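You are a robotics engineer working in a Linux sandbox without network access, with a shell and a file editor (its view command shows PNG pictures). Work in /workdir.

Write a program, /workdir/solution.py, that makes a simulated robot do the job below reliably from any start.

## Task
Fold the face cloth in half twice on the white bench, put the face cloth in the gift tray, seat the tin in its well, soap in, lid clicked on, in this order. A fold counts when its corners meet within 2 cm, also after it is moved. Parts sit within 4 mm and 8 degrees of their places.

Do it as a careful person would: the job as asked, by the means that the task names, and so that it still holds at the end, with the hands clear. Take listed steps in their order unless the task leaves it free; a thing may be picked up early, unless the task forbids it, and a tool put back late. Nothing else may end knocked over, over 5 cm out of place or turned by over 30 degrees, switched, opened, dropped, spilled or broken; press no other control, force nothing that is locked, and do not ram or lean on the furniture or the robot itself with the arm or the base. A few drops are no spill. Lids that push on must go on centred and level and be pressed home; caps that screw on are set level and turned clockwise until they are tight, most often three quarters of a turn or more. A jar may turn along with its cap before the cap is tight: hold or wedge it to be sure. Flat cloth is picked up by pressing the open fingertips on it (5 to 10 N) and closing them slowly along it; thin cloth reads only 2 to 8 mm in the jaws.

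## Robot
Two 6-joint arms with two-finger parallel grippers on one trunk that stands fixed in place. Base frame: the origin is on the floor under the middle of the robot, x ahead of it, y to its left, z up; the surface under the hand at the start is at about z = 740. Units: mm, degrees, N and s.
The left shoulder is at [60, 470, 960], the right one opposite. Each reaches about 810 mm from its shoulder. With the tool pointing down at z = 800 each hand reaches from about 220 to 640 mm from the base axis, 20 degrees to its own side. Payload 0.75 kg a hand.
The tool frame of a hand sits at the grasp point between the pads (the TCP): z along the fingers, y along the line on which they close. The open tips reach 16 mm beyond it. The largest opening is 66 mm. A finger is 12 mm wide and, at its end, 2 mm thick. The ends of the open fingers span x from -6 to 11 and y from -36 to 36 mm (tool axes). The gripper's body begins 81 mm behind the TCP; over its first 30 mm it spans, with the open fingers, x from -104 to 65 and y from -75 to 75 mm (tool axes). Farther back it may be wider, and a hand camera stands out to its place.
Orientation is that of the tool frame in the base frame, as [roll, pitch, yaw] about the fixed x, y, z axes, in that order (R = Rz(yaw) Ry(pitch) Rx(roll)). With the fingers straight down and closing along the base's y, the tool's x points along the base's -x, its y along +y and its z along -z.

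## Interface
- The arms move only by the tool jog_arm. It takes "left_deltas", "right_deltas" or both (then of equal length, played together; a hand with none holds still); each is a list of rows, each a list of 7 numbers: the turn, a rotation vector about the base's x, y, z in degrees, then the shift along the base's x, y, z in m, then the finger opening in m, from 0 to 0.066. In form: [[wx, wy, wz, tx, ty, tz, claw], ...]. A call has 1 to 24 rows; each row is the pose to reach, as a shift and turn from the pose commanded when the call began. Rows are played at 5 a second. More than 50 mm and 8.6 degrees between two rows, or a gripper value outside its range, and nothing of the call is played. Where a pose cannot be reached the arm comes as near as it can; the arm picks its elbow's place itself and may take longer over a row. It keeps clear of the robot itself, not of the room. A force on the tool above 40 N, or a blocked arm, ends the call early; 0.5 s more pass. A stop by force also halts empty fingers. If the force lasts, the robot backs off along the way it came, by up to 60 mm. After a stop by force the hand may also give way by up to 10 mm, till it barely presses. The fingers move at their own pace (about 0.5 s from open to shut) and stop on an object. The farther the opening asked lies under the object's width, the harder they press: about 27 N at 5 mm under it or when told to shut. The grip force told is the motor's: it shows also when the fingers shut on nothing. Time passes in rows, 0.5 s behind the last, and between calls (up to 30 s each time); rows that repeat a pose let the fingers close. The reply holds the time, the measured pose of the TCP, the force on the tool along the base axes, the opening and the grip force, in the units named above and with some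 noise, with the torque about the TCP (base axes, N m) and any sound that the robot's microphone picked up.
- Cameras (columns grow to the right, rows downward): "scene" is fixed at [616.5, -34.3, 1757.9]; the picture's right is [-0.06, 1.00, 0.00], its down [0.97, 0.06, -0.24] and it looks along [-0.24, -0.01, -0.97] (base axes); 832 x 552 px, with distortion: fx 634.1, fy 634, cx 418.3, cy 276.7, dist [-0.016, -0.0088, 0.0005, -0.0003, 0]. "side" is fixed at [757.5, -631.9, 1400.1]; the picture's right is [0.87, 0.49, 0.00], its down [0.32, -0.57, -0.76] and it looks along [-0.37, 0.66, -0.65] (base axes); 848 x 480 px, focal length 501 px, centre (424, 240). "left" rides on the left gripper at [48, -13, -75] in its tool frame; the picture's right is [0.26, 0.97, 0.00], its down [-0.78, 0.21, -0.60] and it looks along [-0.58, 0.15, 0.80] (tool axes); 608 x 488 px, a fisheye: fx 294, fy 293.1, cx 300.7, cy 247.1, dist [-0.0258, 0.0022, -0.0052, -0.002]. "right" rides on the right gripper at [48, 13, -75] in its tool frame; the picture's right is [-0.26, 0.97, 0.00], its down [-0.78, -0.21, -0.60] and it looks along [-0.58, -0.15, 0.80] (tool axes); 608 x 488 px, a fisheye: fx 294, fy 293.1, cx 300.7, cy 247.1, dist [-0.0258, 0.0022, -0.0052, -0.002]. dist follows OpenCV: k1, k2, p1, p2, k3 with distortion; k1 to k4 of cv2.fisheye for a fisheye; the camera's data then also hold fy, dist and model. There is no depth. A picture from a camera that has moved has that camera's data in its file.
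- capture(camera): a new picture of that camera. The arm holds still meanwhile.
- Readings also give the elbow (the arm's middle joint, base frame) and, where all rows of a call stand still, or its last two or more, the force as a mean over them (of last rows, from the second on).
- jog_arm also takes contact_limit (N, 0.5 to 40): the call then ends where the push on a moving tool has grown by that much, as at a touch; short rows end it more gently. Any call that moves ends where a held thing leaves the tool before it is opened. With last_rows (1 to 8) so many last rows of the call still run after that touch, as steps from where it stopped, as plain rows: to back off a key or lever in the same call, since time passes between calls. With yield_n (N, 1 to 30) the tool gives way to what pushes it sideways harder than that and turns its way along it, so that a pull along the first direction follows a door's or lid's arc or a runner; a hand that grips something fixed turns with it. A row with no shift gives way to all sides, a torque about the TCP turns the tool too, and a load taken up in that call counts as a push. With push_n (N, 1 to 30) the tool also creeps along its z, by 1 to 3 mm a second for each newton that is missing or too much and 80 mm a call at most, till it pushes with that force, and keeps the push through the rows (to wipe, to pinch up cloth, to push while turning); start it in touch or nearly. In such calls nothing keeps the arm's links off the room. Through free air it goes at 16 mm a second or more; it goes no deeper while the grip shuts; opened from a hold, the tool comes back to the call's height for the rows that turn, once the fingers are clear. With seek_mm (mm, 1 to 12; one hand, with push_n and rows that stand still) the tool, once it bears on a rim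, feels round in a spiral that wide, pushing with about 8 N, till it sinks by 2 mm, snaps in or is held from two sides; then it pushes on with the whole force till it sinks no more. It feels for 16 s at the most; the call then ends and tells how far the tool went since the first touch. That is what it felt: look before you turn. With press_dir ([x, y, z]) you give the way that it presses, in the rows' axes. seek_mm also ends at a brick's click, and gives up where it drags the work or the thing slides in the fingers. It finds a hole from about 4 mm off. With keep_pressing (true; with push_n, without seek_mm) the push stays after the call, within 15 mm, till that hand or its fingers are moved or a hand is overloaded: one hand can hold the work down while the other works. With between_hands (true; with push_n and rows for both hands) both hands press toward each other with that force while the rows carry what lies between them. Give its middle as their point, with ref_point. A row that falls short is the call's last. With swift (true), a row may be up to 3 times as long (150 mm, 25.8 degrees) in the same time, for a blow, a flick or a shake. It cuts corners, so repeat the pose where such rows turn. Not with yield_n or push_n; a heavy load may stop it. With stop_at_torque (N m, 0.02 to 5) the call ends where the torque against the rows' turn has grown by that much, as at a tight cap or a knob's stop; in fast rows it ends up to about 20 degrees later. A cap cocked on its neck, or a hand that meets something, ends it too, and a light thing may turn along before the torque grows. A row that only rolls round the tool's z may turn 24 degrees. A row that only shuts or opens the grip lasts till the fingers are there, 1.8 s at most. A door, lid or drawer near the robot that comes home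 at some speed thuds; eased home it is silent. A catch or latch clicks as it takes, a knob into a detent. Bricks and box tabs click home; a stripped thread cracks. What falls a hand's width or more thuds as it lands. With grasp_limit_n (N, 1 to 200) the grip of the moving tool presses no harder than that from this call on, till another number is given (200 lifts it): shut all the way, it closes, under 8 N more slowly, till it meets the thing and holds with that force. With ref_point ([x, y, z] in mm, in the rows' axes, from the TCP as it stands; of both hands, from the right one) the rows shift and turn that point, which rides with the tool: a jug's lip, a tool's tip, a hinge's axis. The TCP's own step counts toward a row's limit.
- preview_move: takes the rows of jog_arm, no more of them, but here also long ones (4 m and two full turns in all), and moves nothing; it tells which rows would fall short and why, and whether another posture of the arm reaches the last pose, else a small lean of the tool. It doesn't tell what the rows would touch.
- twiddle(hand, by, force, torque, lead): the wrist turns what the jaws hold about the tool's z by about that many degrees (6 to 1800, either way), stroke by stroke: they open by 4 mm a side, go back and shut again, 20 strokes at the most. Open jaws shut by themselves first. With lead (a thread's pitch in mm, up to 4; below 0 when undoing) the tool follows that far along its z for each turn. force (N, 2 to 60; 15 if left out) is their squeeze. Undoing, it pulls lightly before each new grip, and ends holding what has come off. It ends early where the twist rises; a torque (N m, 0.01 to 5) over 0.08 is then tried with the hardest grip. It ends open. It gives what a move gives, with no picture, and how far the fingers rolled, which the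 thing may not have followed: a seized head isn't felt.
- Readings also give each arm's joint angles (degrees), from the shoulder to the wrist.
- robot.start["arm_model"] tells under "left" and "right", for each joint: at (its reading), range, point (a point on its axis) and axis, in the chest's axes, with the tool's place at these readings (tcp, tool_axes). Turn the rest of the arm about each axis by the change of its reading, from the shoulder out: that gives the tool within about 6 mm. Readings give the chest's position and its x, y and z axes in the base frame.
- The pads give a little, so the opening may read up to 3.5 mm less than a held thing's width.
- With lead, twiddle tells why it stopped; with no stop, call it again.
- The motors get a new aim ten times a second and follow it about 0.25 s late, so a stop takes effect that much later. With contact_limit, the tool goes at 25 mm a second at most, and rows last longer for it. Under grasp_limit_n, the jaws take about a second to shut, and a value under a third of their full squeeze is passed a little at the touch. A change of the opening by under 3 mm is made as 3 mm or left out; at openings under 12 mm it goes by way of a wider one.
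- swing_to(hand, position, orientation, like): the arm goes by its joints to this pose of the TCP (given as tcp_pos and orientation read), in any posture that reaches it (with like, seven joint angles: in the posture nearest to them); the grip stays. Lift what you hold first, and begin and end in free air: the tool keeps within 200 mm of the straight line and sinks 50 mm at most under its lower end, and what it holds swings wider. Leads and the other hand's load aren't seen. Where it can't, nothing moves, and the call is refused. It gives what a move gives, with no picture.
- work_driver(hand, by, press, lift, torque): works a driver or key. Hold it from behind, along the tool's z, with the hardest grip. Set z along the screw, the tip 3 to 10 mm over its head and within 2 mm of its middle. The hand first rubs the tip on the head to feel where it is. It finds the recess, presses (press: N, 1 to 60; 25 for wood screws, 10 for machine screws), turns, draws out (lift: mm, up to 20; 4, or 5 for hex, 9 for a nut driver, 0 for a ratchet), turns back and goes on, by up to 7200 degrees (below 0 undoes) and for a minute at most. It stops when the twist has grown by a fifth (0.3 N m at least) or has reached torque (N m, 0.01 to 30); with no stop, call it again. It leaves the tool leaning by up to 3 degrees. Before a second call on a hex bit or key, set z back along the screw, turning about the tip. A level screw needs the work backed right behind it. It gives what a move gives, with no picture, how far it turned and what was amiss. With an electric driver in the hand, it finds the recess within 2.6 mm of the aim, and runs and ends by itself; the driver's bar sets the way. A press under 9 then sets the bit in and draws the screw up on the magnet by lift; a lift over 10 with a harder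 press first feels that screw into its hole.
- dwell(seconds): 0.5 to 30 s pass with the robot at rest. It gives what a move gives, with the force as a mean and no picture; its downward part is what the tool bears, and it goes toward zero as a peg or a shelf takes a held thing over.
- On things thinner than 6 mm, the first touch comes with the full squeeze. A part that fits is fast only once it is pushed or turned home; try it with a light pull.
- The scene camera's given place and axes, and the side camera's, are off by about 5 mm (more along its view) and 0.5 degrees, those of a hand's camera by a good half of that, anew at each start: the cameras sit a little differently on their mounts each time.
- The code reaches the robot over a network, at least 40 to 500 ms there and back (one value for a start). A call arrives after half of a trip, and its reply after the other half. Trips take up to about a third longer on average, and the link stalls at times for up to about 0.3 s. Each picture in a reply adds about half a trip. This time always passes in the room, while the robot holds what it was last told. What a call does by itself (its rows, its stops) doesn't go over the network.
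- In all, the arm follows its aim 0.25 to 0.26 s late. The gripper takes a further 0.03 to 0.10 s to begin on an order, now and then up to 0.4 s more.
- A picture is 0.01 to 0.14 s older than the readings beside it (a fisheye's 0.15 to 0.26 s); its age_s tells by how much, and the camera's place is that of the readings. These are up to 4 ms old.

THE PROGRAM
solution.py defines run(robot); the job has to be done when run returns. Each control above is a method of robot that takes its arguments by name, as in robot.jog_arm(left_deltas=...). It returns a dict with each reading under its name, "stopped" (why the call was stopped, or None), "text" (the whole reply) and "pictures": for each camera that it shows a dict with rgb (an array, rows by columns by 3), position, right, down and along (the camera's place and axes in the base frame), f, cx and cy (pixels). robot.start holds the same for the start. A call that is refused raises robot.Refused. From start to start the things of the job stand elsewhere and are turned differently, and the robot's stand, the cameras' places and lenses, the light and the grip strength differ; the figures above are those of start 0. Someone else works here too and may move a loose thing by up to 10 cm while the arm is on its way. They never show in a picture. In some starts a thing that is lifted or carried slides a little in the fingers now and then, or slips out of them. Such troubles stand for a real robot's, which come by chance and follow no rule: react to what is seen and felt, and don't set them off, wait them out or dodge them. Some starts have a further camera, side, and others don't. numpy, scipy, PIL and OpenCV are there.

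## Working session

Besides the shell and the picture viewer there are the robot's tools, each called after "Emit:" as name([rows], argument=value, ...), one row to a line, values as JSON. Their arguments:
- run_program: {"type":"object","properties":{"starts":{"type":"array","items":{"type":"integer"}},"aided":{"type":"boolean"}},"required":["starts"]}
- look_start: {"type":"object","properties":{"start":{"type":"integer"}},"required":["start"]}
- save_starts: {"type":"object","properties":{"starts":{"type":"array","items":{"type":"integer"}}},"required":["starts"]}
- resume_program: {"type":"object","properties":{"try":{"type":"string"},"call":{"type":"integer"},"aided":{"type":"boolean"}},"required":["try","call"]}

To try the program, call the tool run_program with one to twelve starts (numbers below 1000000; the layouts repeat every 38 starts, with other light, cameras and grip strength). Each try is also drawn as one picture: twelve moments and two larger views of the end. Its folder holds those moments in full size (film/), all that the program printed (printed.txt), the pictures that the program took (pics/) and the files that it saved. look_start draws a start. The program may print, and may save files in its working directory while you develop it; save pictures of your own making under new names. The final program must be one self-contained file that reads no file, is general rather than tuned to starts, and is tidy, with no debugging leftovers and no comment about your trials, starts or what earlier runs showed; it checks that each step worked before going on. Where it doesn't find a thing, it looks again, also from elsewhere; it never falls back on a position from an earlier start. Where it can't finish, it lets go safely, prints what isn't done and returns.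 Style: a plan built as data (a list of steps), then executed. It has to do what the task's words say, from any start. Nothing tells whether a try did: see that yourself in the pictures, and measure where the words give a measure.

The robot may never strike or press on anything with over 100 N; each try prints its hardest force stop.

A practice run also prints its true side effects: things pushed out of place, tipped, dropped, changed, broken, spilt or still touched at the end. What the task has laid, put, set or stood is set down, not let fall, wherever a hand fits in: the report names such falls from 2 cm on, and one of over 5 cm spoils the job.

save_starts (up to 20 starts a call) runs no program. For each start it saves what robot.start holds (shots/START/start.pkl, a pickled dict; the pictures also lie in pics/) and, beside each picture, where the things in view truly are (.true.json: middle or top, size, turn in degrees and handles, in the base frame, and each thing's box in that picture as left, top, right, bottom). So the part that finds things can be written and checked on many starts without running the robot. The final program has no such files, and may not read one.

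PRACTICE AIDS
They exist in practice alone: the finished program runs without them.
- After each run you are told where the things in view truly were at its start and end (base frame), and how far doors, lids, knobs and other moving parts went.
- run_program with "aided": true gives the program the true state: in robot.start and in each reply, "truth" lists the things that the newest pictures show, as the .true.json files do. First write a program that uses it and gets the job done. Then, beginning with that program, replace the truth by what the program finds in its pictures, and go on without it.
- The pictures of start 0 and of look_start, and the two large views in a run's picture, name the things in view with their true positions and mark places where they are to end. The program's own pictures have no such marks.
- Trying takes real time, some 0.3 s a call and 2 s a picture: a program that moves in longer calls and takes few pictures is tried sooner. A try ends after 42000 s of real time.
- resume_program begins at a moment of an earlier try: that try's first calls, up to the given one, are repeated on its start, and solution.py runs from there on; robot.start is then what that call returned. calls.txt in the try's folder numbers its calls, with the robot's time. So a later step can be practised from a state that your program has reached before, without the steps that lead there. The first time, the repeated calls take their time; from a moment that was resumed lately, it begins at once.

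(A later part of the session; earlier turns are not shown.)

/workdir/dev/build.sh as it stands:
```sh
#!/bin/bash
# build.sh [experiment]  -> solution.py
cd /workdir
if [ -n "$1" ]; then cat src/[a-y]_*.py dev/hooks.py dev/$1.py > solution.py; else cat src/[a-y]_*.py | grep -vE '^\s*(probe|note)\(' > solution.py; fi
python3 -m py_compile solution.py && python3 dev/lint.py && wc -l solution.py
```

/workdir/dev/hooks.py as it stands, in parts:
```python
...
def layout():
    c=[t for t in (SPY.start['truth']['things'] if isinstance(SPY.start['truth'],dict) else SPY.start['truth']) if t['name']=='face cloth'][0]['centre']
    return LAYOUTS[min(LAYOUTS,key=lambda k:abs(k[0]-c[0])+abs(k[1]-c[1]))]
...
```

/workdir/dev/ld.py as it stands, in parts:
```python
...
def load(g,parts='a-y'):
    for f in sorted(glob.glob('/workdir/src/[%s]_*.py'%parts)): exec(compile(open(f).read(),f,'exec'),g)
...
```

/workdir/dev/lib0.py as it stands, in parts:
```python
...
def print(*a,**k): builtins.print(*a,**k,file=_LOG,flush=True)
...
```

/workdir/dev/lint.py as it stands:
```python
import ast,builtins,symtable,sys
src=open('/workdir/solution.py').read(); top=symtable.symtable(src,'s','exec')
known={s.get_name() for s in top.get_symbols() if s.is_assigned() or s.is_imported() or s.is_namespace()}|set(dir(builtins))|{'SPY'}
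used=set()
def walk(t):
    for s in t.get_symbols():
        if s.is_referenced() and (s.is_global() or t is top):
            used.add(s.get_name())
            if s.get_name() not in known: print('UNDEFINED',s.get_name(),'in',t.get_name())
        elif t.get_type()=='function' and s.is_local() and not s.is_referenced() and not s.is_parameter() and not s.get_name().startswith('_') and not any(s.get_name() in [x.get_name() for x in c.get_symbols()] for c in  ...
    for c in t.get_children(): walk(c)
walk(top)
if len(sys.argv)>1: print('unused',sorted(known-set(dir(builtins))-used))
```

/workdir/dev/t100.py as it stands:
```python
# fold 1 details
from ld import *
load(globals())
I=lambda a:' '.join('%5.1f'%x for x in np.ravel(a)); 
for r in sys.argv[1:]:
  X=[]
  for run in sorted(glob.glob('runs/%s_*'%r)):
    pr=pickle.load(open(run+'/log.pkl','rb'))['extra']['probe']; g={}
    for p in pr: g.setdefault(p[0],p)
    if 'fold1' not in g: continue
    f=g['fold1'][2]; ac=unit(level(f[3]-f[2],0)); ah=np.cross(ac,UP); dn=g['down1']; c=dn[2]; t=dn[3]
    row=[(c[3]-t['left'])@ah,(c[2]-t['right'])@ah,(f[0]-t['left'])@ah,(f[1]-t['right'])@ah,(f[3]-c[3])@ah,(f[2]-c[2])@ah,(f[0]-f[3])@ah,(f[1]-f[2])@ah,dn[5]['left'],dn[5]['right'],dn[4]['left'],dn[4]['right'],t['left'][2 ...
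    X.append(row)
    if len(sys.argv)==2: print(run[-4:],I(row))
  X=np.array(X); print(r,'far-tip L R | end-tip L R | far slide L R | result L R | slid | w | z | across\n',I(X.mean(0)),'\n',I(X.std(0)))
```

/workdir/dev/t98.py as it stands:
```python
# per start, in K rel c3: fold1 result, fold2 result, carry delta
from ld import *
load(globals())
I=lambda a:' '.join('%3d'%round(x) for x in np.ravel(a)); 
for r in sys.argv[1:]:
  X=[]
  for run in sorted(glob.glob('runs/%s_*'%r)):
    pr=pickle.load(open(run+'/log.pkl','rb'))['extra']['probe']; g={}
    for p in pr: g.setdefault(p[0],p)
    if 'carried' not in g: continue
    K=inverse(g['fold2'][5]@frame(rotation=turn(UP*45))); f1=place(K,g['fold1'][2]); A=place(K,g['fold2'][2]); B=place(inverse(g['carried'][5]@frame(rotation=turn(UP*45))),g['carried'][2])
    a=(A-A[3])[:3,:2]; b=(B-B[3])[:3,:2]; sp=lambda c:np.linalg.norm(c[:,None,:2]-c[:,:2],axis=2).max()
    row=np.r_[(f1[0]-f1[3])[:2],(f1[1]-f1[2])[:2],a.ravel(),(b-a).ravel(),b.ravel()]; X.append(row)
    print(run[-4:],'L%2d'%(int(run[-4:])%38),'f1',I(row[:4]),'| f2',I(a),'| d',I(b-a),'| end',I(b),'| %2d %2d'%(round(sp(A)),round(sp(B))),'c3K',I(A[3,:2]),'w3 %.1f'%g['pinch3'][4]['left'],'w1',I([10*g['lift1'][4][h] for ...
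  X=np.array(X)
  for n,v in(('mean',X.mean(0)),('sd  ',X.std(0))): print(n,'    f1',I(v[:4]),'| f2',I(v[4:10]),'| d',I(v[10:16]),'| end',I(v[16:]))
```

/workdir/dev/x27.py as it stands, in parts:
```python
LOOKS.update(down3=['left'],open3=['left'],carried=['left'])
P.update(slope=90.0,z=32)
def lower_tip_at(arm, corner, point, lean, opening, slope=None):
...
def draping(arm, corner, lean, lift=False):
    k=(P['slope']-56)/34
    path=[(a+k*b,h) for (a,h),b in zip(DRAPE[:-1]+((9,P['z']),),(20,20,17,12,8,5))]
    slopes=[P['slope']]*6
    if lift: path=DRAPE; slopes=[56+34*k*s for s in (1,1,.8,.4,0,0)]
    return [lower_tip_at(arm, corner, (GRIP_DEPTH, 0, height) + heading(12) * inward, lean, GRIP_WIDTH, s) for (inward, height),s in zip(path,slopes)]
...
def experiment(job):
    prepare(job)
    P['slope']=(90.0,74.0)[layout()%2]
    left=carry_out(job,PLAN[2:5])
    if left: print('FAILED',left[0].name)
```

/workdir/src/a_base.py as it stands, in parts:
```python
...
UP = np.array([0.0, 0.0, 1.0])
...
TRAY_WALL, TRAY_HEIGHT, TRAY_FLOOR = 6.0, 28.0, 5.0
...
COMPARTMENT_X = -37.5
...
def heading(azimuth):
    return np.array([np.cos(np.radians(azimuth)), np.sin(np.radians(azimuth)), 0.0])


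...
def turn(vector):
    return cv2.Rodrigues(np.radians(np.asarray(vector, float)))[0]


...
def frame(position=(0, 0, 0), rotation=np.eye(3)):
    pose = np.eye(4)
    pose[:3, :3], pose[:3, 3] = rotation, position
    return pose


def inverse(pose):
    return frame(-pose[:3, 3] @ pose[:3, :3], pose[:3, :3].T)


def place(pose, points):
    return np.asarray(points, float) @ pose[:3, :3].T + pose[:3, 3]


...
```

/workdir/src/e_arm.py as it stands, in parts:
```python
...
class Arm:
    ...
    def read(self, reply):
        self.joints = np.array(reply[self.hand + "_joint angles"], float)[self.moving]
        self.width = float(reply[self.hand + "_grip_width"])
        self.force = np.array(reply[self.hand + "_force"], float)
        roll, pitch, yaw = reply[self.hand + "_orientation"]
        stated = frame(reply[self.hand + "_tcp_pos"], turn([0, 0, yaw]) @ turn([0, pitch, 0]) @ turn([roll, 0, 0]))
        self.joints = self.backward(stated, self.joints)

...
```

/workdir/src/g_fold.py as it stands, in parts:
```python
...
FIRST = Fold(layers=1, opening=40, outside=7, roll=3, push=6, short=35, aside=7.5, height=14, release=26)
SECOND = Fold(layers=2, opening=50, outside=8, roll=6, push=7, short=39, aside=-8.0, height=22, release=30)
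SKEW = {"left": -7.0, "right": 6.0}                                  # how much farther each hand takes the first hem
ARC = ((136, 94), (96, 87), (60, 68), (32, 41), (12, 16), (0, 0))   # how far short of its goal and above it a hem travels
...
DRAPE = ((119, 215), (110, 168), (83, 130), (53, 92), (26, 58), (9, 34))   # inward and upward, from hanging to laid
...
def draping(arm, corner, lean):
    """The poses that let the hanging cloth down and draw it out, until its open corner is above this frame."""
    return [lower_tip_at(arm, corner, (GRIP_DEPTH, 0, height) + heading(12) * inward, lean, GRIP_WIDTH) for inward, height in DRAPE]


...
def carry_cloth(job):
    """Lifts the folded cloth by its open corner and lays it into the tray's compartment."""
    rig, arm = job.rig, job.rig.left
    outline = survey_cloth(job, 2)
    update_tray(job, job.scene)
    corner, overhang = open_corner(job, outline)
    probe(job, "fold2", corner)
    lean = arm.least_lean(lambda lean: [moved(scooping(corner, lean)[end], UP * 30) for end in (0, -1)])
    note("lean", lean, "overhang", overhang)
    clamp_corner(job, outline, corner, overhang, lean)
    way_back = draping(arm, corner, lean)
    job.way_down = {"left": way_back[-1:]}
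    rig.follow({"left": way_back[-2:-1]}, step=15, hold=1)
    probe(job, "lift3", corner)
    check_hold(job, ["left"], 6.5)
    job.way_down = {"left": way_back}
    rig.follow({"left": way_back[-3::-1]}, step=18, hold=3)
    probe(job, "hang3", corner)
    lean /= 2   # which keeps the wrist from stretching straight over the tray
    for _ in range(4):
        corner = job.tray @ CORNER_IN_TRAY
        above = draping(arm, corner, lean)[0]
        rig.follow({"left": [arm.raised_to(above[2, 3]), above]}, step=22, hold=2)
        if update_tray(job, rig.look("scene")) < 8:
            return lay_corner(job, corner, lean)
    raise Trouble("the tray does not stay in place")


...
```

Emit:
run_program(starts=[2204,2205,2206,2207,2211,2212,2214,2221,2222,2224,2225,2241], aided=true)

```text
start 2204: the program ran to its end; ended at 201 s after 96 calls; force stops 0; side effects: none; picture: runs/050_start2204/film.png
truly, at the start (base frame, mm): face cloth middle [528.0, -172.0, 743.0], its own corners [[333.0, -66.0, 743.0], [420.0, -355.0, 743.0], [712.0, -274.0, 743.0], [626.0, 15.0, 743.0]], 100% lying open; white bench top [680.0, 190.0, 740.0], turned -90.0 degrees; gift tray top [572.0, 247.0, 745.0], turned -95.0 degrees; gift tray middle [569.0, 210.0, 754.0], turned -95.0 degrees; soap tin middle [330.0, 313.0, 760.0], turned -129.0 degrees; round soap middle [366.0, 205.0, 758.0], turned 90.0 degrees; soap tin lid middle [318.0, 130.0, 752.0], turned -172.0 degrees; tin board middle [366.0, 205.0, 743.0], turned -90.0 degrees; folded yellow t-shirt middle [504.0, 556.0, 775.0], turned -89.0 degrees; folded yellow t-shirt middle [521.0, 561.0, 755.0], turned -91.0 degrees; shirt board middle [510.0, 560.0, 743.0], turned -90.0 degrees
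truly, at the end (base frame, mm): face cloth middle [580.0, 243.0, 759.0], its own corners [[514.0, 323.0, 753.0], [509.0, 309.0, 759.0], [523.0, 309.0, 767.0], [518.0, 320.0, 748.0]], 28% lying open; white bench top [680.0, 190.0, 740.0], turned -90.0 degrees; gift tray top [572.0, 247.0, 745.0], turned -95.0 degrees; gift tray middle [569.0, 210.0, 754.0], turned -95.0 degrees; soap tin middle [330.0, 313.0, 760.0], turned -129.0 degrees; round soap middle [366.0, 205.0, 758.0], turned 90.0 degrees; soap tin lid middle [318.0, 130.0, 752.0], turned -172.0 degrees; folded yellow t-shirt middle [504.0, 556.0, 775.0], turned -89.0 degrees; folded yellow t-shirt middle [521.0, 561.0, 755.0], turned -91.0 degrees; shirt board middle [510.0, 560.0, 743.0], turned -90.0 degrees; tin board middle [366.0, 205.0, 743.0], turned -90.0 degrees
f14 c16

start 2205: the program ran to its end; ended at 204 s after 94 calls; force stops 0; side effects: none; picture: runs/050_start2205/film.png
truly, at the start (base frame, mm): face cloth middle [504.0, -229.0, 743.0], its own corners [[309.0, -124.0, 743.0], [397.0, -413.0, 743.0], [689.0, -330.0, 743.0], [601.0, -41.0, 743.0]], 100% lying open; white bench top [630.0, 140.0, 740.0], turned -90.0 degrees; gift tray top [532.0, 207.0, 745.0], turned -90.0 degrees; gift tray middle [532.0, 170.0, 754.0], turned -90.0 degrees; soap tin middle [289.0, 269.0, 760.0], turned 101.0 degrees; round soap middle [316.0, 155.0, 758.0], turned 90.0 degrees; soap tin lid middle [293.0, 33.0, 752.0], turned 10.0 degrees; tin board middle [316.0, 155.0, 743.0], turned -90.0 degrees
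truly, at the end (base frame, mm): face cloth middle [535.0, 197.0, 759.0], its own corners [[471.0, 281.0, 754.0], [469.0, 268.0, 760.0], [484.0, 268.0, 769.0], [477.0, 272.0, 748.0]], 27% lying open; white bench top [630.0, 140.0, 740.0], turned -90.0 degrees; gift tray top [532.0, 207.0, 745.0], turned -90.0 degrees; gift tray middle [532.0, 170.0, 754.0], turned -90.0 degrees; soap tin middle [289.0, 269.0, 760.0], turned 101.0 degrees; round soap middle [316.0, 155.0, 758.0], turned 90.0 degrees; soap tin lid middle [293.0, 33.0, 752.0], turned 10.0 degrees; folded yellow t-shirt middle [453.0, 506.0, 775.0], turned -89.0 degrees; folded yellow t-shirt middle [470.0, 511.0, 755.0], turned -91.0 degrees; shirt board middle [460.0, 510.0, 743.0], turned -90.0 degrees; tin board middle [316.0, 155.0, 743.0], turned -90.0 degrees
f15 c18

start 2206: the program ran to its end; ended at 155 s after 86 calls; force stops 0; side effects: none; picture: runs/050_start2206/film.png
truly, at the start (base frame, mm): face cloth middle [535.0, -55.0, 743.0], its own corners [[354.0, 73.0, 743.0], [406.0, -224.0, 743.0], [706.0, -178.0, 743.0], [654.0, 119.0, 743.0]], 100% lying open; white bench top [680.0, 290.0, 740.0], turned -90.0 degrees; gift tray top [560.0, 337.0, 745.0], turned -95.0 degrees; gift tray middle [557.0, 300.0, 754.0], turned -95.0 degrees; soap tin middle [366.0, 395.0, 760.0], turned 90.0 degrees; round soap middle [366.0, 305.0, 758.0], turned 90.0 degrees; soap tin lid middle [340.0, 192.0, 752.0], turned 126.0 degrees; tin board middle [366.0, 305.0, 743.0], turned -90.0 degrees; folded yellow t-shirt middle [504.0, 656.0, 775.0], turned -89.0 degrees; folded yellow t-shirt middle [521.0, 661.0, 755.0], turned -91.0 degrees; shirt board middle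 [510.0, 660.0, 743.0], turned -90.0 degrees
truly, at the end (base frame, mm): face cloth middle [565.0, 329.0, 758.0], its own corners [[508.0, 420.0, 755.0], [503.0, 396.0, 765.0], [515.0, 398.0, 772.0], [514.0, 419.0, 748.0]], 29% lying open; white bench top [680.0, 290.0, 740.0], turned -90.0 degrees; gift tray top [560.0, 337.0, 745.0], turned -95.0 degrees; gift tray middle [557.0, 300.0, 754.0], turned -95.0 degrees; soap tin middle [366.0, 395.0, 760.0], turned 90.0 degrees; round soap middle [366.0, 305.0, 758.0], turned 90.0 degrees; soap tin lid middle [340.0, 192.0, 752.0], turned 126.0 degrees; tin board middle [366.0, 305.0, 743.0], turned -90.0 degrees; folded yellow t-shirt middle [504.0, 656.0, 775.0], turned -89.0 degrees; folded yellow t-shirt middle [521.0, 661.0, 755.0], turned -91.0 degrees; shirt board middle [510.0, 660.0, 743.0], turned -90.0 degrees
f15 c25

start 2207: the program ran to its end; ended at 173 s after 80 calls; force stops 0; side effects: none; picture: runs/050_start2207/film.png
truly, at the start (base frame, mm): face cloth middle [547.0, -192.0, 743.0], its own corners [[358.0, -77.0, 743.0], [430.0, -370.0, 743.0], [726.0, -303.0, 743.0], [654.0, -10.0, 743.0]], 100% lying open; white bench top [680.0, 190.0, 740.0], turned -90.0 degrees; gift tray top [585.0, 233.0, 745.0], turned -105.0 degrees; gift tray middle [576.0, 197.0, 754.0], turned -105.0 degrees; soap tin middle [311.0, 336.0, 758.0], turned 29.0 degrees; round soap middle [366.0, 205.0, 758.0], turned 90.0 degrees; soap tin lid middle [332.0, 109.0, 752.0], turned -157.0 degrees; tin board middle [366.0, 205.0, 743.0], turned -90.0 degrees
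truly, at the end (base frame, mm): face cloth middle [593.0, 224.0, 761.0], its own corners [[539.0, 305.0, 757.0], [537.0, 297.0, 768.0], [551.0, 295.0, 777.0], [543.0, 295.0, 748.0]], 26% lying open; white bench top [680.0, 190.0, 740.0], turned -90.0 degrees; gift tray top [585.0, 233.0, 745.0], turned -105.0 degrees; gift tray middle [576.0, 197.0, 754.0], turned -105.0 degrees; soap tin middle [311.0, 336.0, 758.0], turned 29.0 degrees; round soap middle [366.0, 205.0, 758.0], turned 90.0 degrees; soap tin lid middle [332.0, 109.0, 752.0], turned -157.0 degrees; folded yellow t-shirt middle [504.0, 556.0, 775.0], turned -89.0 degrees; folded yellow t-shirt middle [521.0, 561.0, 755.0], turned -91.0 degrees; shirt board middle [510.0, 560.0, 743.0], turned -90.0 degrees; tin board middle [366.0, 205.0, 743.0], turned -90.0 degrees
f13 c15

start 2211: the program ran to its end; ended at 195 s after 96 calls; force stops 0; side effects: none; picture: runs/050_start2211/film.png
truly, at the start (base frame, mm): face cloth middle [561.0, -174.0, 743.0], its own corners [[403.0, -19.0, 743.0], [406.0, -321.0, 743.0], [710.0, -323.0, 743.0], [706.0, -21.0, 743.0]], 100% lying open; white bench top [680.0, 190.0, 740.0], turned -90.0 degrees; gift tray top [570.0, 228.0, 745.0], turned -99.0 degrees; gift tray middle [564.0, 191.0, 754.0], turned -99.0 degrees; soap tin middle [363.0, 273.0, 760.0], turned 89.0 degrees; round soap middle [361.0, 183.0, 758.0], turned 89.0 degrees; soap tin lid middle [316.0, 55.0, 750.0], turned -169.0 degrees; tin board middle [361.0, 183.0, 743.0], turned -91.0 degrees; folded yellow t-shirt middle [504.0, 556.0, 775.0], turned -89.0 degrees; folded yellow t-shirt middle [521.0, 561.0, 755.0], turned -91.0 degrees; shirt board middle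 [510.0, 560.0, 743.0], turned -90.0 degrees
truly, at the end (base frame, mm): face cloth middle [573.0, 224.0, 759.0], its own corners [[528.0, 317.0, 753.0], [515.0, 300.0, 755.0], [529.0, 297.0, 772.0], [532.0, 308.0, 748.0]], 28% lying open; white bench top [680.0, 190.0, 740.0], turned -90.0 degrees; gift tray top [570.0, 228.0, 745.0], turned -99.0 degrees; gift tray middle [564.0, 191.0, 754.0], turned -99.0 degrees; soap tin middle [363.0, 273.0, 760.0], turned 89.0 degrees; round soap middle [361.0, 183.0, 758.0], turned 89.0 degrees; soap tin lid middle [316.0, 55.0, 750.0], turned -169.0 degrees; folded yellow t-shirt middle [504.0, 556.0, 775.0], turned -89.0 degrees; folded yellow t-shirt middle [521.0, 561.0, 755.0], turned -91.0 degrees; shirt board middle [510.0, 560.0, 743.0], turned -90.0 degrees; tin board middle [361.0, 183.0, 743.0], turned -91.0 degrees
f18 c21

start 2212: the program ran to its end; ended at 179 s after 87 calls; force stops 0; side effects: none; picture: runs/050_start2212/film.png
truly, at the start (base frame, mm): face cloth middle [515.0, -216.0, 743.0], its own corners [[352.0, -65.0, 743.0], [365.0, -367.0, 743.0], [668.0, -361.0, 743.0], [656.0, -59.0, 743.0]], 100% lying open; white bench top [680.0, 190.0, 740.0], turned -90.0 degrees; gift tray top [564.0, 229.0, 745.0], turned -83.0 degrees; gift tray middle [569.0, 191.0, 754.0], turned -83.0 degrees; soap tin middle [286.0, 289.0, 756.0], turned -81.0 degrees; round soap middle [351.0, 195.0, 758.0], turned 90.0 degrees; soap tin lid middle [317.0, 109.0, 752.0], turned -119.0 degrees; tin board middle [351.0, 195.0, 743.0], turned -90.0 degrees; folded yellow t-shirt middle [504.0, 556.0, 775.0], turned -89.0 degrees; folded yellow t-shirt middle [521.0, 561.0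, 755.0], turned -91.0 degrees; shirt board middle [510.0, 560.0, 743.0], turned -90.0 degrees
truly, at the end (base frame, mm): face cloth middle [570.0, 223.0, 758.0], its own corners [[495.0, 303.0, 756.0], [490.0, 279.0, 761.0], [501.0, 281.0, 770.0], [504.0, 305.0, 749.0]], 29% lying open; white bench top [680.0, 190.0, 740.0], turned -90.0 degrees; gift tray top [564.0, 229.0, 745.0], turned -83.0 degrees; gift tray middle [569.0, 191.0, 754.0], turned -83.0 degrees; soap tin middle [286.0, 289.0, 756.0], turned -81.0 degrees; round soap middle [351.0, 195.0, 758.0], turned 90.0 degrees; soap tin lid middle [317.0, 109.0, 752.0], turned -119.0 degrees; folded yellow t-shirt middle [504.0, 556.0, 775.0], turned -89.0 degrees; folded yellow t-shirt middle [521.0, 561.0, 755.0], turned -91.0 degrees; shirt board middle [510.0, 560.0, 743.0], turned -90.0 degrees; tin board middle [351.0, 195.0, 743.0], turned -90.0 degrees
f19 c29

start 2214: the program ran to its end; ended at 150 s after 87 calls; force stops 0; side effects: none; picture: runs/050_start2214/film.png
truly, at the start (base frame, mm): face cloth middle [541.0, -204.0, 743.0], its own corners [[408.0, -27.0, 743.0], [366.0, -326.0, 743.0], [665.0, -374.0, 743.0], [707.0, -75.0, 743.0]], 100% lying open; white bench top [680.0, 190.0, 740.0], turned -90.0 degrees; gift tray top [573.0, 240.0, 745.0], turned -90.0 degrees; gift tray middle [573.0, 202.0, 754.0], turned -90.0 degrees; soap tin middle [324.0, 330.0, 760.0], turned 124.0 degrees; round soap middle [366.0, 205.0, 758.0], turned 90.0 degrees; soap tin lid middle [343.0, 114.0, 752.0], turned -164.0 degrees; tin board middle [366.0, 205.0, 743.0], turned -90.0 degrees; folded yellow t-shirt middle [504.0, 556.0, 775.0], turned -89.0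 degrees; folded yellow t-shirt middle [521.0, 561.0, 755.0], turned -91.0 degrees; shirt board middle [510.0, 560.0, 743.0], turned -90.0 degrees
truly, at the end (base frame, mm): face cloth middle [586.0, 231.0, 760.0], its own corners [[509.0, 294.0, 752.0], [509.0, 290.0, 761.0], [522.0, 291.0, 772.0], [519.0, 293.0, 748.0]], 26% lying open; white bench top [680.0, 190.0, 740.0], turned -90.0 degrees; gift tray top [573.0, 240.0, 745.0], turned -90.0 degrees; gift tray middle [573.0, 202.0, 754.0], turned -90.0 degrees; soap tin middle [324.0, 330.0, 760.0], turned 124.0 degrees; round soap middle [366.0, 205.0, 758.0], turned 90.0 degrees; soap tin lid middle [343.0, 114.0, 752.0], turned -164.0 degrees; folded yellow t-shirt middle [504.0, 556.0, 775.0], turned -89.0 degrees; folded yellow t-shirt middle [521.0, 561.0, 755.0], turned -91.0 degrees; shirt board middle [510.0, 560.0, 743.0], turned -90.0 degrees; tin board middle [366.0, 205.0, 743.0], turned -90.0 degrees
f13 c13

start 2221: the program ran to its end; ended at 180 s after 88 calls; force stops 0; side effects: none; picture: runs/050_start2221/film.png
truly, at the start (base frame, mm): face cloth middle [486.0, -247.0, 743.0], its own corners [[281.0, -164.0, 743.0], [400.0, -442.0, 743.0], [681.0, -328.0, 743.0], [562.0, -51.0, 743.0]], 100% lying open; white bench top [630.0, 140.0, 740.0], turned -90.0 degrees; gift tray top [530.0, 194.0, 745.0], turned -90.0 degrees; gift tray middle [530.0, 156.0, 754.0], turned -90.0 degrees; soap tin middle [291.0, 289.0, 760.0], turned -168.0 degrees; round soap middle [316.0, 155.0, 758.0], turned 90.0 degrees; soap tin lid middle [300.0, 79.0, 752.0], turned -33.0 degrees; tin board middle [316.0, 155.0, 743.0], turned -90.0 degrees; folded yellow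 t-shirt middle [453.0, 506.0, 775.0], turned -89.0 degrees; folded yellow t-shirt middle [470.0, 511.0, 755.0], turned -91.0 degrees; shirt board middle [460.0, 510.0, 743.0], turned -90.0 degrees
truly, at the end (base frame, mm): face cloth middle [533.0, 185.0, 758.0], its own corners [[488.0, 278.0, 754.0], [473.0, 264.0, 756.0], [481.0, 262.0, 770.0], [492.0, 267.0, 748.0]], 28% lying open; white bench top [630.0, 140.0, 740.0], turned -90.0 degrees; gift tray top [530.0, 194.0, 745.0], turned -90.0 degrees; gift tray middle [530.0, 156.0, 754.0], turned -90.0 degrees; soap tin middle [291.0, 289.0, 760.0], turned -168.0 degrees; round soap middle [316.0, 155.0, 758.0], turned 90.0 degrees; soap tin lid middle [300.0, 79.0, 752.0], turned -33.0 degrees; folded yellow t-shirt middle [453.0, 506.0, 775.0], turned -89.0 degrees; folded yellow t-shirt middle [470.0, 511.0, 755.0], turned -91.0 degrees; shirt board middle [460.0, 510.0, 743.0], turned -90.0 degrees; tin board middle [316.0, 155.0, 743.0], turned -90.0 degrees
f19 c20

start 2222: the program ran to its end; ended at 158 s after 83 calls; force stops 0; side effects: none; picture: runs/050_start2222/film.png
truly, at the start (base frame, mm): face cloth middle [524.0, -122.0, 743.0], its own corners [[344.0, 7.0, 743.0], [394.0, -291.0, 743.0], [694.0, -246.0, 743.0], [644.0, 51.0, 743.0]], 100% lying open; white bench top [730.0, 290.0, 740.0], turned -90.0 degrees; gift tray top [631.0, 326.0, 745.0], turned -85.0 degrees; gift tray middle [634.0, 289.0, 754.0], turned -85.0 degrees; soap tin middle [392.0, 443.0, 760.0], turned 78.0 degrees; round soap middle [410.0, 316.0, 758.0], turned 91.0 degrees; soap tin lid middle [388.0, 181.0, 751.0], turned 86.0 degrees; tin board middle [410.0, 316.0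, 743.0], turned -89.0 degrees; folded yellow t-shirt middle [554.0, 656.0, 775.0], turned -89.0 degrees; folded yellow t-shirt middle [571.0, 661.0, 755.0], turned -91.0 degrees; shirt board middle [560.0, 660.0, 743.0], turned -90.0 degrees
truly, at the end (base frame, mm): face cloth middle [640.0, 319.0, 758.0], its own corners [[566.0, 395.0, 757.0], [562.0, 369.0, 759.0], [571.0, 375.0, 770.0], [572.0, 395.0, 749.0]], 29% lying open; white bench top [730.0, 290.0, 740.0], turned -90.0 degrees; gift tray top [631.0, 326.0, 745.0], turned -85.0 degrees; gift tray middle [634.0, 289.0, 754.0], turned -85.0 degrees; soap tin middle [392.0, 443.0, 760.0], turned 78.0 degrees; round soap middle [410.0, 316.0, 758.0], turned 91.0 degrees; soap tin lid middle [388.0, 181.0, 751.0], turned 86.0 degrees; tin board middle [410.0, 316.0, 743.0], turned -89.0 degrees; folded yellow t-shirt middle [554.0, 656.0, 775.0], turned -89.0 degrees; folded yellow t-shirt middle [571.0, 661.0, 755.0], turned -91.0 degrees; shirt board middle [560.0, 660.0, 743.0], turned -90.0 degrees
f19 c27

start 2224: the program ran to its end; ended at 183 s after 92 calls; force stops 0; side effects: none; picture: runs/050_start2224/film.png
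truly, at the start (base frame, mm): face cloth middle [559.0, -143.0, 743.0], its own corners [[406.0, 17.0, 743.0], [400.0, -285.0, 743.0], [703.0, -296.0, 743.0], [709.0, 6.0, 743.0]], 100% lying open; white bench top [680.0, 190.0, 740.0], turned -90.0 degrees; gift tray top [574.0, 229.0, 745.0], turned -74.0 degrees; gift tray middle [584.0, 192.0, 754.0], turned -74.0 degrees; soap tin middle [312.0, 326.0, 759.0], turned -169.0 degrees; round soap middle [355.0, 216.0, 758.0], turned 87.0 degrees; soap tin lid middle [351.0, 126.0, 752.0], turned 87.0 degrees; tin board middle [355.0, 216.0, 743.0], turned -93.0 degrees
truly, at the end (base frame, mm): face cloth middle [594.0, 231.0, 759.0], its own corners [[499.0, 277.0, 753.0], [512.0, 281.0, 760.0], [510.0, 274.0, 770.0], [513.0, 279.0, 748.0]], 27% lying open; white bench top [680.0, 190.0, 740.0], turned -90.0 degrees; gift tray top [574.0, 229.0, 745.0], turned -74.0 degrees; gift tray middle [584.0, 192.0, 754.0], turned -74.0 degrees; soap tin middle [312.0, 326.0, 759.0], turned -169.0 degrees; round soap middle [355.0, 216.0, 758.0], turned 87.0 degrees; soap tin lid middle [351.0, 126.0, 752.0], turned 87.0 degrees; folded yellow t-shirt middle [503.0, 556.0, 775.0], turned -89.0 degrees; folded yellow t-shirt middle [520.0, 561.0, 755.0], turned -91.0 degrees; shirt board middle [510.0, 560.0, 743.0], turned -90.0 degrees; tin board middle [355.0, 216.0, 743.0], turned -93.0 degrees
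f17 c14

start 2225: the program ran to its end; ended at 149 s after 83 calls; force stops 0; side effects: none; picture: runs/050_start2225/film.png
truly, at the start (base frame, mm): face cloth middle [504.0, -21.0, 743.0], its own corners [[371.0, 157.0, 743.0], [328.0, -142.0, 743.0], [628.0, -191.0, 743.0], [671.0, 108.0, 743.0]], 100% lying open; white bench top [680.0, 340.0, 740.0], turned -90.0 degrees; gift tray top [582.0, 378.0, 745.0], turned -105.0 degrees; gift tray middle [573.0, 342.0, 754.0], turned -105.0 degrees; soap tin middle [313.0, 426.0, 759.0], turned -143.0 degrees; round soap middle [361.0, 349.0, 758.0], turned 91.0 degrees; soap tin lid middle [307.0, 266.0, 751.0], turned -110.0 degrees; tin board middle [361.0, 349.0, 743.0], turned -89.0 degrees
truly, at the end (base frame, mm): face cloth middle [593.0, 368.0, 759.0], its own corners [[545.0, 461.0, 756.0], [533.0, 443.0, 756.0], [538.0, 443.0, 772.0], [556.0, 455.0, 748.0]], 28% lying open; white bench top [680.0, 340.0, 740.0], turned -90.0 degrees; gift tray top [582.0, 378.0, 745.0], turned -105.0 degrees; gift tray middle [573.0, 342.0, 754.0], turned -105.0 degrees; soap tin middle [313.0, 426.0, 759.0], turned -143.0 degrees; round soap middle [361.0, 349.0, 758.0], turned 91.0 degrees; soap tin lid middle [307.0, 266.0, 751.0], turned -110.0 degrees; tin board middle [361.0, 349.0, 743.0], turned -89.0 degrees; folded yellow t-shirt middle [504.0, 706.0, 775.0], turned -89.0 degrees; folded yellow t-shirt middle [521.0, 711.0, 755.0], turned -91.0 degrees; shirt board middle [510.0, 710.0, 743.0], turned -90.0 degrees
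f18 c25

start 2241: the program ran to its end; ended at 167 s after 81 calls; force stops 0; side effects: none; picture: runs/050_start2241/film.png
truly, at the start (base frame, mm): face cloth middle [532.0, -252.0, 743.0], its own corners [[369.0, -102.0, 743.0], [382.0, -403.0, 743.0], [686.0, -396.0, 743.0], [672.0, -94.0, 743.0]], 100% lying open; white bench top [680.0, 140.0, 740.0], turned -90.0 degrees; gift tray top [575.0, 181.0, 745.0], turned -97.0 degrees; gift tray middle [571.0, 144.0, 754.0], turned -97.0 degrees; soap tin middle [346.0, 227.0, 760.0], turned 19.0 degrees; round soap middle [366.0, 155.0, 758.0], turned 90.0 degrees; soap tin lid middle [333.0, 16.0, 750.0], turned 111.0 degrees; tin board middle [366.0, 155.0, 743.0], turned -90.0 degrees
truly, at the end (base frame, mm): face cloth middle [580.0, 171.0, 759.0], its own corners [[531.0, 266.0, 758.0], [527.0, 247.0, 762.0], [538.0, 248.0, 769.0], [536.0, 261.0, 748.0]], 29% lying open; white bench top [680.0, 140.0, 740.0], turned -90.0 degrees; gift tray top [575.0, 181.0, 745.0], turned -97.0 degrees; gift tray middle [571.0, 144.0, 754.0], turned -97.0 degrees; soap tin middle [346.0, 227.0, 760.0], turned 19.0 degrees; round soap middle [366.0, 155.0, 758.0], turned 90.0 degrees; soap tin lid middle [333.0, 16.0, 750.0], turned 111.0 degrees; folded yellow t-shirt middle [503.0, 506.0, 775.0], turned -89.0 degrees; folded yellow t-shirt middle [520.0, 511.0, 755.0], turned -91.0 degrees; shirt board middle [510.0, 510.0, 743.0], turned -90.0 degrees; tin board middle [366.0, 155.0, 743.0], turned -90.0 degrees
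f13 c19
```

```bash
cd /workdir; python3 dev/t98.py 050; python3 dev/t99.py 050; python3 dev/t101.py 050; python3 dev/t100.py 050 050 | head -3
```

```text
2204 L 0 f1  -1  -3  -4   5 | f2  -1  -2  -5  -9   9  -9 | d  -4   3   1  -4   0   1 | end  -5   1  -4 -14   9  -8 | 14 17 c3K   0   5 w3 9.8 w1  52  52
2205 L 1 f1  -4  -4  -5   6 | f2  -4  -3  -5 -12   8 -13 | d  -4   9  -1   5   0  11 | end  -9   7  -6  -6   8  -2 | 16 18 c3K   0   6 w3 10.8 w1  42  42
2206 L 2 f1  -6  -4 -10   4 | f2  -6  -4  -6 -14   6 -11 | d   0   2   6 -12   4  -8 | end  -6  -2  -1 -25   9 -19 | 15 25 c3K   1   6 w3 9.4 w1  55  61
2207 L 3 f1  -1  -2  -5   2 | f2  -1   0  -3  -9  11  -7 | d  -8   6  -4   7  -4  11 | end  -9   6  -6  -2   7   4 | 13 16 c3K  -1   2 w3 9.9 w1  41  53
2211 L 7 f1  -1   2  -1   4 | f2  -2   2 -13 -12   2 -12 | d  -6   4   2  -3   0   1 | end  -8   6 -11 -15   2 -11 | 18 21 c3K   4   2 w3 9.5 w1  41  41
2212 L 8 f1  -8  -4  -6   5 | f2  -8  -4 -16 -12  -5 -12 | d  -1   0   7 -16   7 -12 | end  -8  -4  -8 -28   2 -24 | 20 30 c3K   7   5 w3 9.5 w1  41  41
2214 L10 f1 -11  -7 -12   6 | f2  -9  -6  -9 -10   2 -13 | d   0   4   0   4   1  12 | end -10  -2  -8  -6   3  -1 | 14 13 c3K   2   3 w3 10.1 w1  43  61
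2221 L17 f1  -5  -2 -10   6 | f2  -5  -1 -14 -14  -2 -16 | d  -2  10  -3   5  -7   8 | end  -7   9 -17  -9  -9  -8 | 20 21 c3K   6   6 w3 9.9 w1  49  53
2222 L18 f1  -8  -5 -10   4 | f2  -6  -3 -10 -17   2 -14 | d   1   2   6 -10   2  -5 | end  -6  -1  -4 -28   4 -20 | 20 28 c3K   4   4 w3 9.2 w1  41  41
2224 L20 f1 -15 -11 -18   8 | f2 -15  -9  -1  -2  -3  -7 | d   1   6   0   4   0   2 | end -14  -3  -1   2  -3  -5 | 17 14 c3K   6   3 w3 9.6 w1  36  56
2225 L21 f1  -8  -8  -9   6 | f2  -7  -7 -11 -16  -3 -17 | d  -5   6  -2  -7  -6  -3 | end -12  -1 -13 -23  -9 -20 | 19 26 c3K   3   2 w3 9.0 w1  40  53
2241 L37 f1  -4  -3  -7   1 | f2  -4  -4  -7 -12   5 -10 | d  -3   6   5  -5   2  -1 | end  -7   2  -2 -16   7 -11 | 14 19 c3K   5   4 w3 10.1 w1  39  59
mean     f1  -6  -4  -8   5 | f2  -6  -3  -8 -12   3 -12 | d  -3   5   1  -3   0   1 | end  -8   2  -7 -14   3 -10
sd       f1   4   3   4   2 | f2   4   3   4   4   5   3 | d   3   3   4   7   4   7 | end   3   4   5  10   6   8
2212 L 8 d3 -13   4 d0 -14   3 d1   4  -3 | c3   1   8 c2   7  -4 | under c3  32   6   4 | pinch c3   1   9   0 c2 -10  -1  31 | down c3   1   8   0 c2   8   1  30 z 34 | open c3  30   8  35 | end c3   2   0 c2  20 -15 lean 0 0
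2206 L 2 d3  -8   3 d0 -10   5 d1   4  -2 | c3  -3   5 c2   9   1 | under c3  31   0   5 | pinch c3  -2   3   2 c2  -9   0  27 | down c3   1   0   3 c2   9  -1  25 z 33 | open c3  30   3  33 | end c3   3  -5 c2  23 -12 lean 0 1
2222 L18 d3  -5   3 d0  -6   4 d1   6  -1 | c3   0   6 c2  11  -3 | under c3  34   3   4 | pinch c3  -1   6   2 c2  -8  -4  26 | down c3   1   3   1 c2   8  -2  22 z 34 | open c3  29   5  33 | end c3   7  -5 c2  23 -16 lean 5 3
2241 L37 d3  -2  -1 d0  -9   2 d1   4  -1 | c3   1   6 c2  11   3 | under c3  33   6   3 | pinch c3   2   8   1 c2  -9   0  31 | down c3   1   3  -2 c2   0   3  28 z 34 | open c3  29   5  22 | end c3   7  -1 c2  20  -4 lean 14 8
2204 L 0 d3   1  -1 d0  -4  -1 d1   5  -3 | c3  -4   3 c2   9   3 | under c3  30   1   5 | pinch c3  -1   3   1 c2 -12   2  30 | down c3   1  -1   2 c2   9   2  29 z 34 | open c3  14 -18   3 | end c3   9 -19 c2  21 -18 lean 4 3
2211 L 7 d3   1  -1 d0  -6  -3 d1   4  -2 | c3   1   5 c2  12  -2 | under c3  33   4   4 | pinch c3   0   6   3 c2 -11  -1  33 | down c3   1   2   1 c2  -2  -1  32 z 31 | open c3  29   2  22 | end c3  11  -3 c2  20  -9 lean 4 2
2224 L20 d3   1  -1 d0  -2   4 d1  -1   2 | c3   3   6 c2   6   0 | under c3  33   1   3 | pinch c3   0   4  -2 c2 -13  -3  30 | down c3   1   8   0 c2   8   4  32 z 34 | open c3  19  -5   3 | end c3  16  -4 c2  18 -10 lean 0 0
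2225 L21 d3   2   6 d0  -6   7 d1   5   0 | c3   1   4 c2  11 -10 | under c3  33   3   3 | pinch c3  -1   6   0 c2  -8 -13  28 | down c3   1   6   0 c2   2 -11  28 z 31 | open c3  28   6  22 | end c3  17   1 c2  25 -19 lean 0 0
2214 L10 d3   8 -10 d0   5  -7 d1   5  -6 | c3  -1   4 c2  10  -4 | under c3  32   3   5 | pinch c3  -2   4   1 c2 -10  -5  27 | down c3   0   5   2 c2   7  -1  26 z 33 | open c3  40 -19   3 | end c3  23 -18 c2  26 -16 lean 3 2
2205 L 1 d3   8  -8 d0  -2  -4 d1   3  -5 | c3  -4   5 c2  11   1 | under c3  36   6   4 | pinch c3  -1   6   0 c2 -10   1  27 | down c3   2   1   0 c2   1   3  27 z 33 | open c3  16  -9   3 | end c3  16 -10 c2  22  -5 lean 15 7
2221 L17 d3  10  -1 d0   2   5 d1   4   1 | c3   0   8 c2  10  -5 | under c3  32   8   2 | pinch c3   0  10  -1 c2 -10  -6  26 | down c3   1   7  -5 c2  -1  -6  27 z 33 | open c3  20   6   3 | end c3  18   5 c2  17  -7 lean 16 8
2207 L 3 d3  10  -5 d0   1  -6 d1   3  -2 | c3  -2   0 c2  10   3 | under c3  30  -1   5 | pinch c3   0   2   2 c2  -9   4  28 | down c3   1   1   1 c2   2   6  27 z 31 | open c3  31 -16   3 | end c3  30 -16 c2  32  -8 lean 0 0
2204 start 101   3  13 hang   7  20 -60 down 108  15  18 tip  55   3  35 end 103  11  14 in tray   4   8 -67 -62
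2205 start 100   5  13 hang   8  20 -60 down 110   9  17 tip  53   2  34 end 109   9  14 in tray  10   3 -64 -56
2206 start 101   1  13 hang   6  16 -64 down 108  10  16 tip  55   3  34 end 106  10  13 in tray   8   5 -76 -55
2207 start 103   0  12 hang  11  14 -59 down 111  20  17 tip  53   2  32 end 110  18  16 in tray   7  10 -49 -57
2211 start 103   3  13 hang   9  16 -54 down 105  11  18 tip  53   3  32 end 103  12  14 in tray   3   3 -72 -52
2212 start 102   0  13 hang   8  13 -62 down 109  11  16 tip  55   3  34 end 107  10  13 in tray   6   4 -83 -52
2214 start 102   1  13 hang   9  14 -63 down 106  18  17 tip  55   3  34 end 108  15  15 in tray   8  13 -53 -55
2221 start 102   4  13 hang   8  17 -60 down 111   5  16 tip  53   3  33 end 109   6  13 in tray   9   2 -73 -40
2222 start 104   0  13 hang   6  14 -65 down 110  13  16 tip  55   3  34 end 107  12  13 in tray   8   9 -73 -53
2224 start 104  -1  13 hang   9  12 -67 down 109  24  17 tip  55   3  35 end 106  23  14 in tray   3  20 -65 -45
2225 start 105  -2  13 hang   9  15 -61 down 111  18  16 tip  52   2  32 end 110  19  14 in tray   7  13 -67 -45
2241 start 104   6  13 hang   9  18 -58 down 109  11  17 tip  53   3  35 end 107   9  14 in tray  10   6 -74 -49
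050 far-tip L R | end-tip L R | far slide L R | result L R | slid | w | z | across
  40.6  32.8  37.3  37.4   1.1   0.1  -4.3   4.5   1.0   4.7   4.3   4.9  14.0  13.9   5.9   8.3 
   1.8   2.6   4.2   3.1   1.5   0.3   3.3   1.6   2.3   5.3   0.5   0.7   0.8   0.6   4.0   4.2
```

```bash
cd /workdir; cat > dev/t102.py <<'E'
# corners after every call from down3 on (D frame of the landing)
from ld import *
load(globals())
I=lambda a:' '.join('%3d'%round(x) for x in np.ravel(a))
for r in sys.argv[1:]:
  for run in sorted(glob.glob('runs/%s*'%r)):
    d=pickle.load(open(run+'/log.pkl','rb')); pr=d['extra']['probe']; g={}
    for p in pr: g.setdefault(p[0],p)
    if 'carried' not in g: continue
    def cloth(k):
        tr=d['log'][k][2].get('truth'); tr=tr['things'] if isinstance(tr,dict) else tr
        for t in tr or []:
            if t['name']=='face cloth': return np.array(t['own_corners'])
    ks=[k for k in range(g['down3'][1]-3,g['carried'][1]) if d['log'][k][0]=='jog_arm' and cloth(k) is not None]
    last=cloth(ks[-1]); ref=g['carried'][2]; off=ref.mean(0)-last.mean(0); order=[np.argmin(np.linalg.norm(last+off-c,axis=1)) for c in ref]
    D1=inverse(g['carried'][5])
    print(run[-4:],' || '.join(' |'.join(I(c) for c in place(D1,cloth(k)[order]+off)[[3,0,2]]) for k in ks[-4:]))
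E
python3 dev/t102.py 050; python3 dev/pm.py 4 400 050_start2212:down3,open3,carried 050_start2214:down3,open3,carried 2>&1 | tail -3; cat dev/pm.py | head -20
```

```text
2204  57   2  37 | 58   0  50 | 64   5  64 ||  14 -18   3 | 10 -20   8 | 25 -16  23 ||   9 -19   3 |  5 -22   8 | 21 -18  22 ||   9 -19   3 |  5 -22   8 | 21 -18  22
2205  55   3  34 | 51   0  48 | 54   6  62 ||  16  -9   3 | 20  -3  43 | 30  -2  44 ||  16 -10   3 |  5 -11   9 | 22  -5  24 ||  16 -10   3 |  5 -11   9 | 22  -5  24
2206  57   3  37 | 58  -4  48 | 64   2  59 ||  30   3  33 | 29  -5  57 | 43  -8  58 ||   3  -5   3 |  0 -11  10 | 23 -12  27 ||   3  -5   3 |  0 -11  10 | 23 -12  27
2207  54   3  33 | 51   3  46 | 55   8  59 ||  31 -16   3 | 22  -9  34 | 32  -6  39 ||  30 -16   3 | 19 -18  12 | 32  -8  32 ||  30 -16   3 | 19 -18  12 | 32  -8  32
2211  54   5  34 | 51   6  43 | 52   1  65 ||  29   2  22 | 25   4  33 | 37  -5  59 ||  11  -3   3 |  1  -4   8 | 20  -9  27 ||  11  -3   3 |  1  -4   8 | 20  -9  27
2212  57  11  34 | 57   4  58 | 63   4  64 ||  30   8  35 | 36  -6  55 | 46 -16  56 ||   2   0   4 | -1  -8  11 | 20 -15  25 ||   2   0   4 | -1  -8  11 | 20 -15  25
2214  56   8  36 | 56  -2  42 | 63   2  60 ||  40 -19   3 | 36 -28   9 | 45 -12  38 ||  22 -19   3 | 17 -27   7 | 26 -16  26 ||  23 -18   3 | 17 -26   7 | 26 -16  27
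2221  54  10  29 | 52   4  41 | 52  -4  61 ||  20   6   3 | 22  10  40 | 30  -3  47 ||  18   5   3 |  6   6   9 | 17  -7  25 ||  18   5   3 |  6   6   9 | 17  -7  25
2222  56   6  35 | 57   0  54 | 63   1  56 ||  29   5  33 | 30  -5  45 | 33 -13  47 ||   7  -5   4 |  3 -10  12 | 23 -16  25 ||   7  -5   4 |  3 -10  12 | 23 -16  25
2224  57  11  35 | 57 -10  55 | 64   7  67 ||  19  -5   3 | 26 -13  39 | 33  -5  48 ||  16  -4   3 |  8 -16   8 | 18 -10  25 ||  16  -4   3 |  8 -16   8 | 18 -10  25
2225  54   9  32 | 50  -5  48 | 55  -8  60 ||  28   6  22 | 23  -3  37 | 29 -17  41 ||  17   1   3 |  9  -9  11 | 25 -19  27 ||  17   1   3 |  9  -9  11 | 25 -19  27
2241  54   6  33 | 52   2  46 | 53   6  63 ||  29   5  22 | 19   0  49 | 30  -1  54 ||   7  -1   3 |  1  -4  13 | 20  -4  24 ||   7  -1   3 |  1  -4  13 | 20  -4  24
# pm.py cols width run:tag[:cam] ...   montage of the pictures taken at probes
from ld import *
import cv2
ims=[]
for a in sys.argv[3:]:
    run,tag,*cam=a.split(':'); R=Replay(run); pr=R.d['extra']['probe']
    for t in tag.split(','):
      for p in [p for p in pr if p[0]==t.rstrip('+')][:None if t[-1]=='+' else 1]:
        n=p[1]; got=[]
        while n>0 and R.log[n-1][0]=='capture': got.insert(0,n); n-=1
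        for n in got:
            c=R.log[n-1][1]['camera']
            if cam and c not in cam[0].split(','): continue
            im=R.rgb(n,c)
            if c in('scene','side'):
                G={}; load(G,'ab'); pic=R.reply(n)['pictures'][c]; v=G['View'](pic,G['stated_pose'](pic)); q=v.project(p[2].mean(0)).astype(int); r=110 if c=='side' else 130
                im=np.pad(im,((r,r),(r,r),(0,0)))[q[1]+r//5:q[1]+2*r-r//5,q[0]:q[0]+2*r]; im=cv2.resize(im,(608,488),interpolation=cv2.INTER_CUBIC)
            else: im=cv2.resize(im[20:380,80:528],(608,488))
            im=np.clip(255*(im/255.)**.8,0,255).astype(np.uint8)
            cv2.putText(im,'%s %s %s'%(run.split('start')[1],t,c),(5,22),0,.8,(255,0,0),2); ims.append(im)
```

View /workdir/dev/img/a.png

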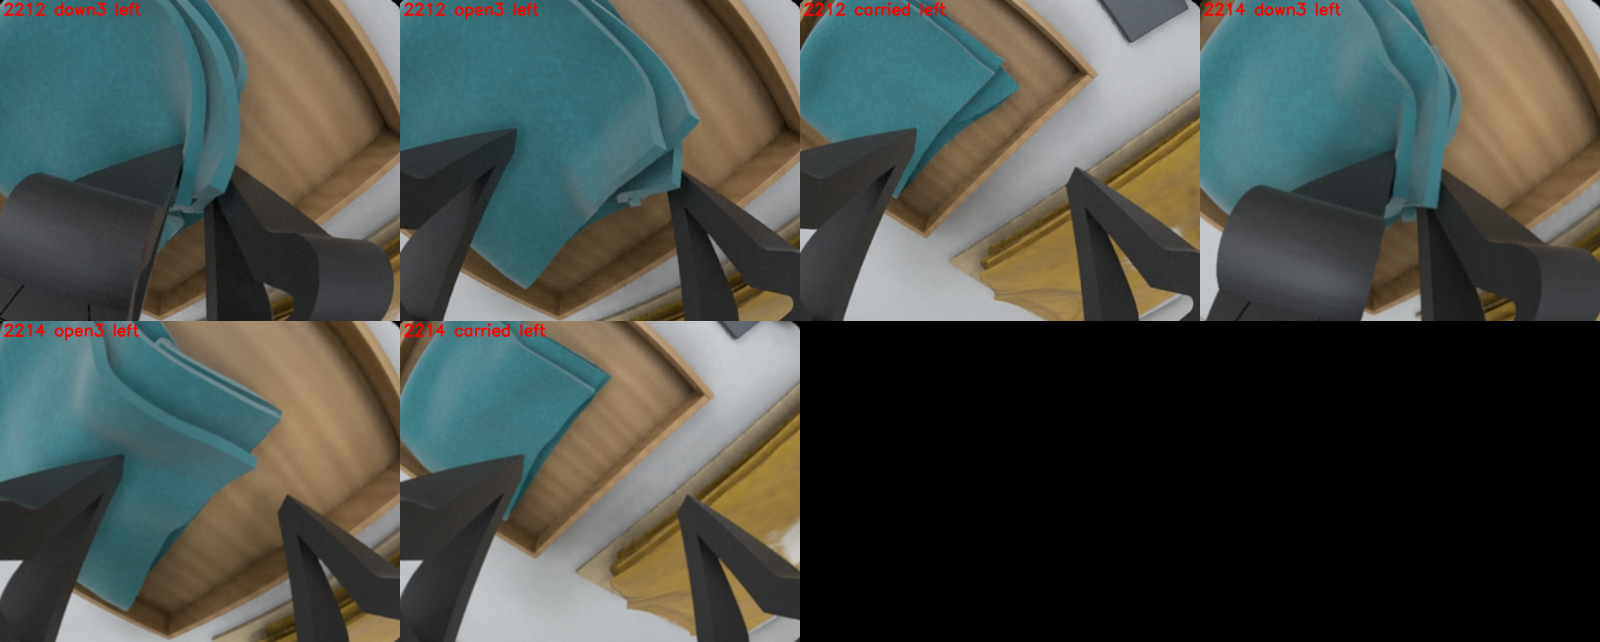

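```bash
cd /workdir; python3 - <<'E'
p='src/g_fold.py'; s=open(p).read()
s=s.replace("short=39, aside=-8.0,","short=40, aside=0.5,").replace('"left": -7.0, "right": 6.0','"left": -6.0, "right": 7.0')
open(p,'w').write(s)
s=open('dev/x27.py').read()
s=s.replace("P.update(slope=90.0,z=32)","P.update(slope=70.0,z=32)\nCORNER_IN_TRAY = frame((COMPARTMENT_X - 83, -60, TRAY_FLOOR), turn(UP * 35))")
s=s.replace("heading(12) * inward","heading(12 if lift else 3) * inward").replace("    lean /= 2\n","")
s=s.replace("P['slope']=(90.0,74.0)[layout()%2]","P['z']=42 if layout() in (17,3,20,0,18,7) else 32")
s=s.replace("zip(DRAPE[:-1]+((9,P['z']),),(20,20,17,12,8,5))","zip(DRAPE[:-2]+((26,58+(P['z']-32)/2),(9+(P['z']-32)*.4,P['z'])),(20,20,17,12,8,5))")
open('dev/x28.py','w').write(s)
E
dev/build.sh x28; SL=70 timeout 550 python3 dev/m13.py 2>&1 | tail -15
```

```text
1849 solution.py
0:425,22  1:425,-42  2:425,50  3:425,22  4:426,50  5:474,50  6:430,6  7:436,-18  8:436,14  9:425,50  10:432,6  11:426,10  12:425,50  13:425,50  14:474,86  15:425,50  16:426,22  17:425,-38  18:488,50  19:426,-2  20:425,34  21:425,50  22:434,50  23:430,14  24:428,30  25:425,6  26:425,50  27:425,10  28:436,50  29:428,-6  30:425,50  31:425,50  32:436,50  33:425,50  34:425,10  35:478,34  36:434,14  37:440,-58  
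```

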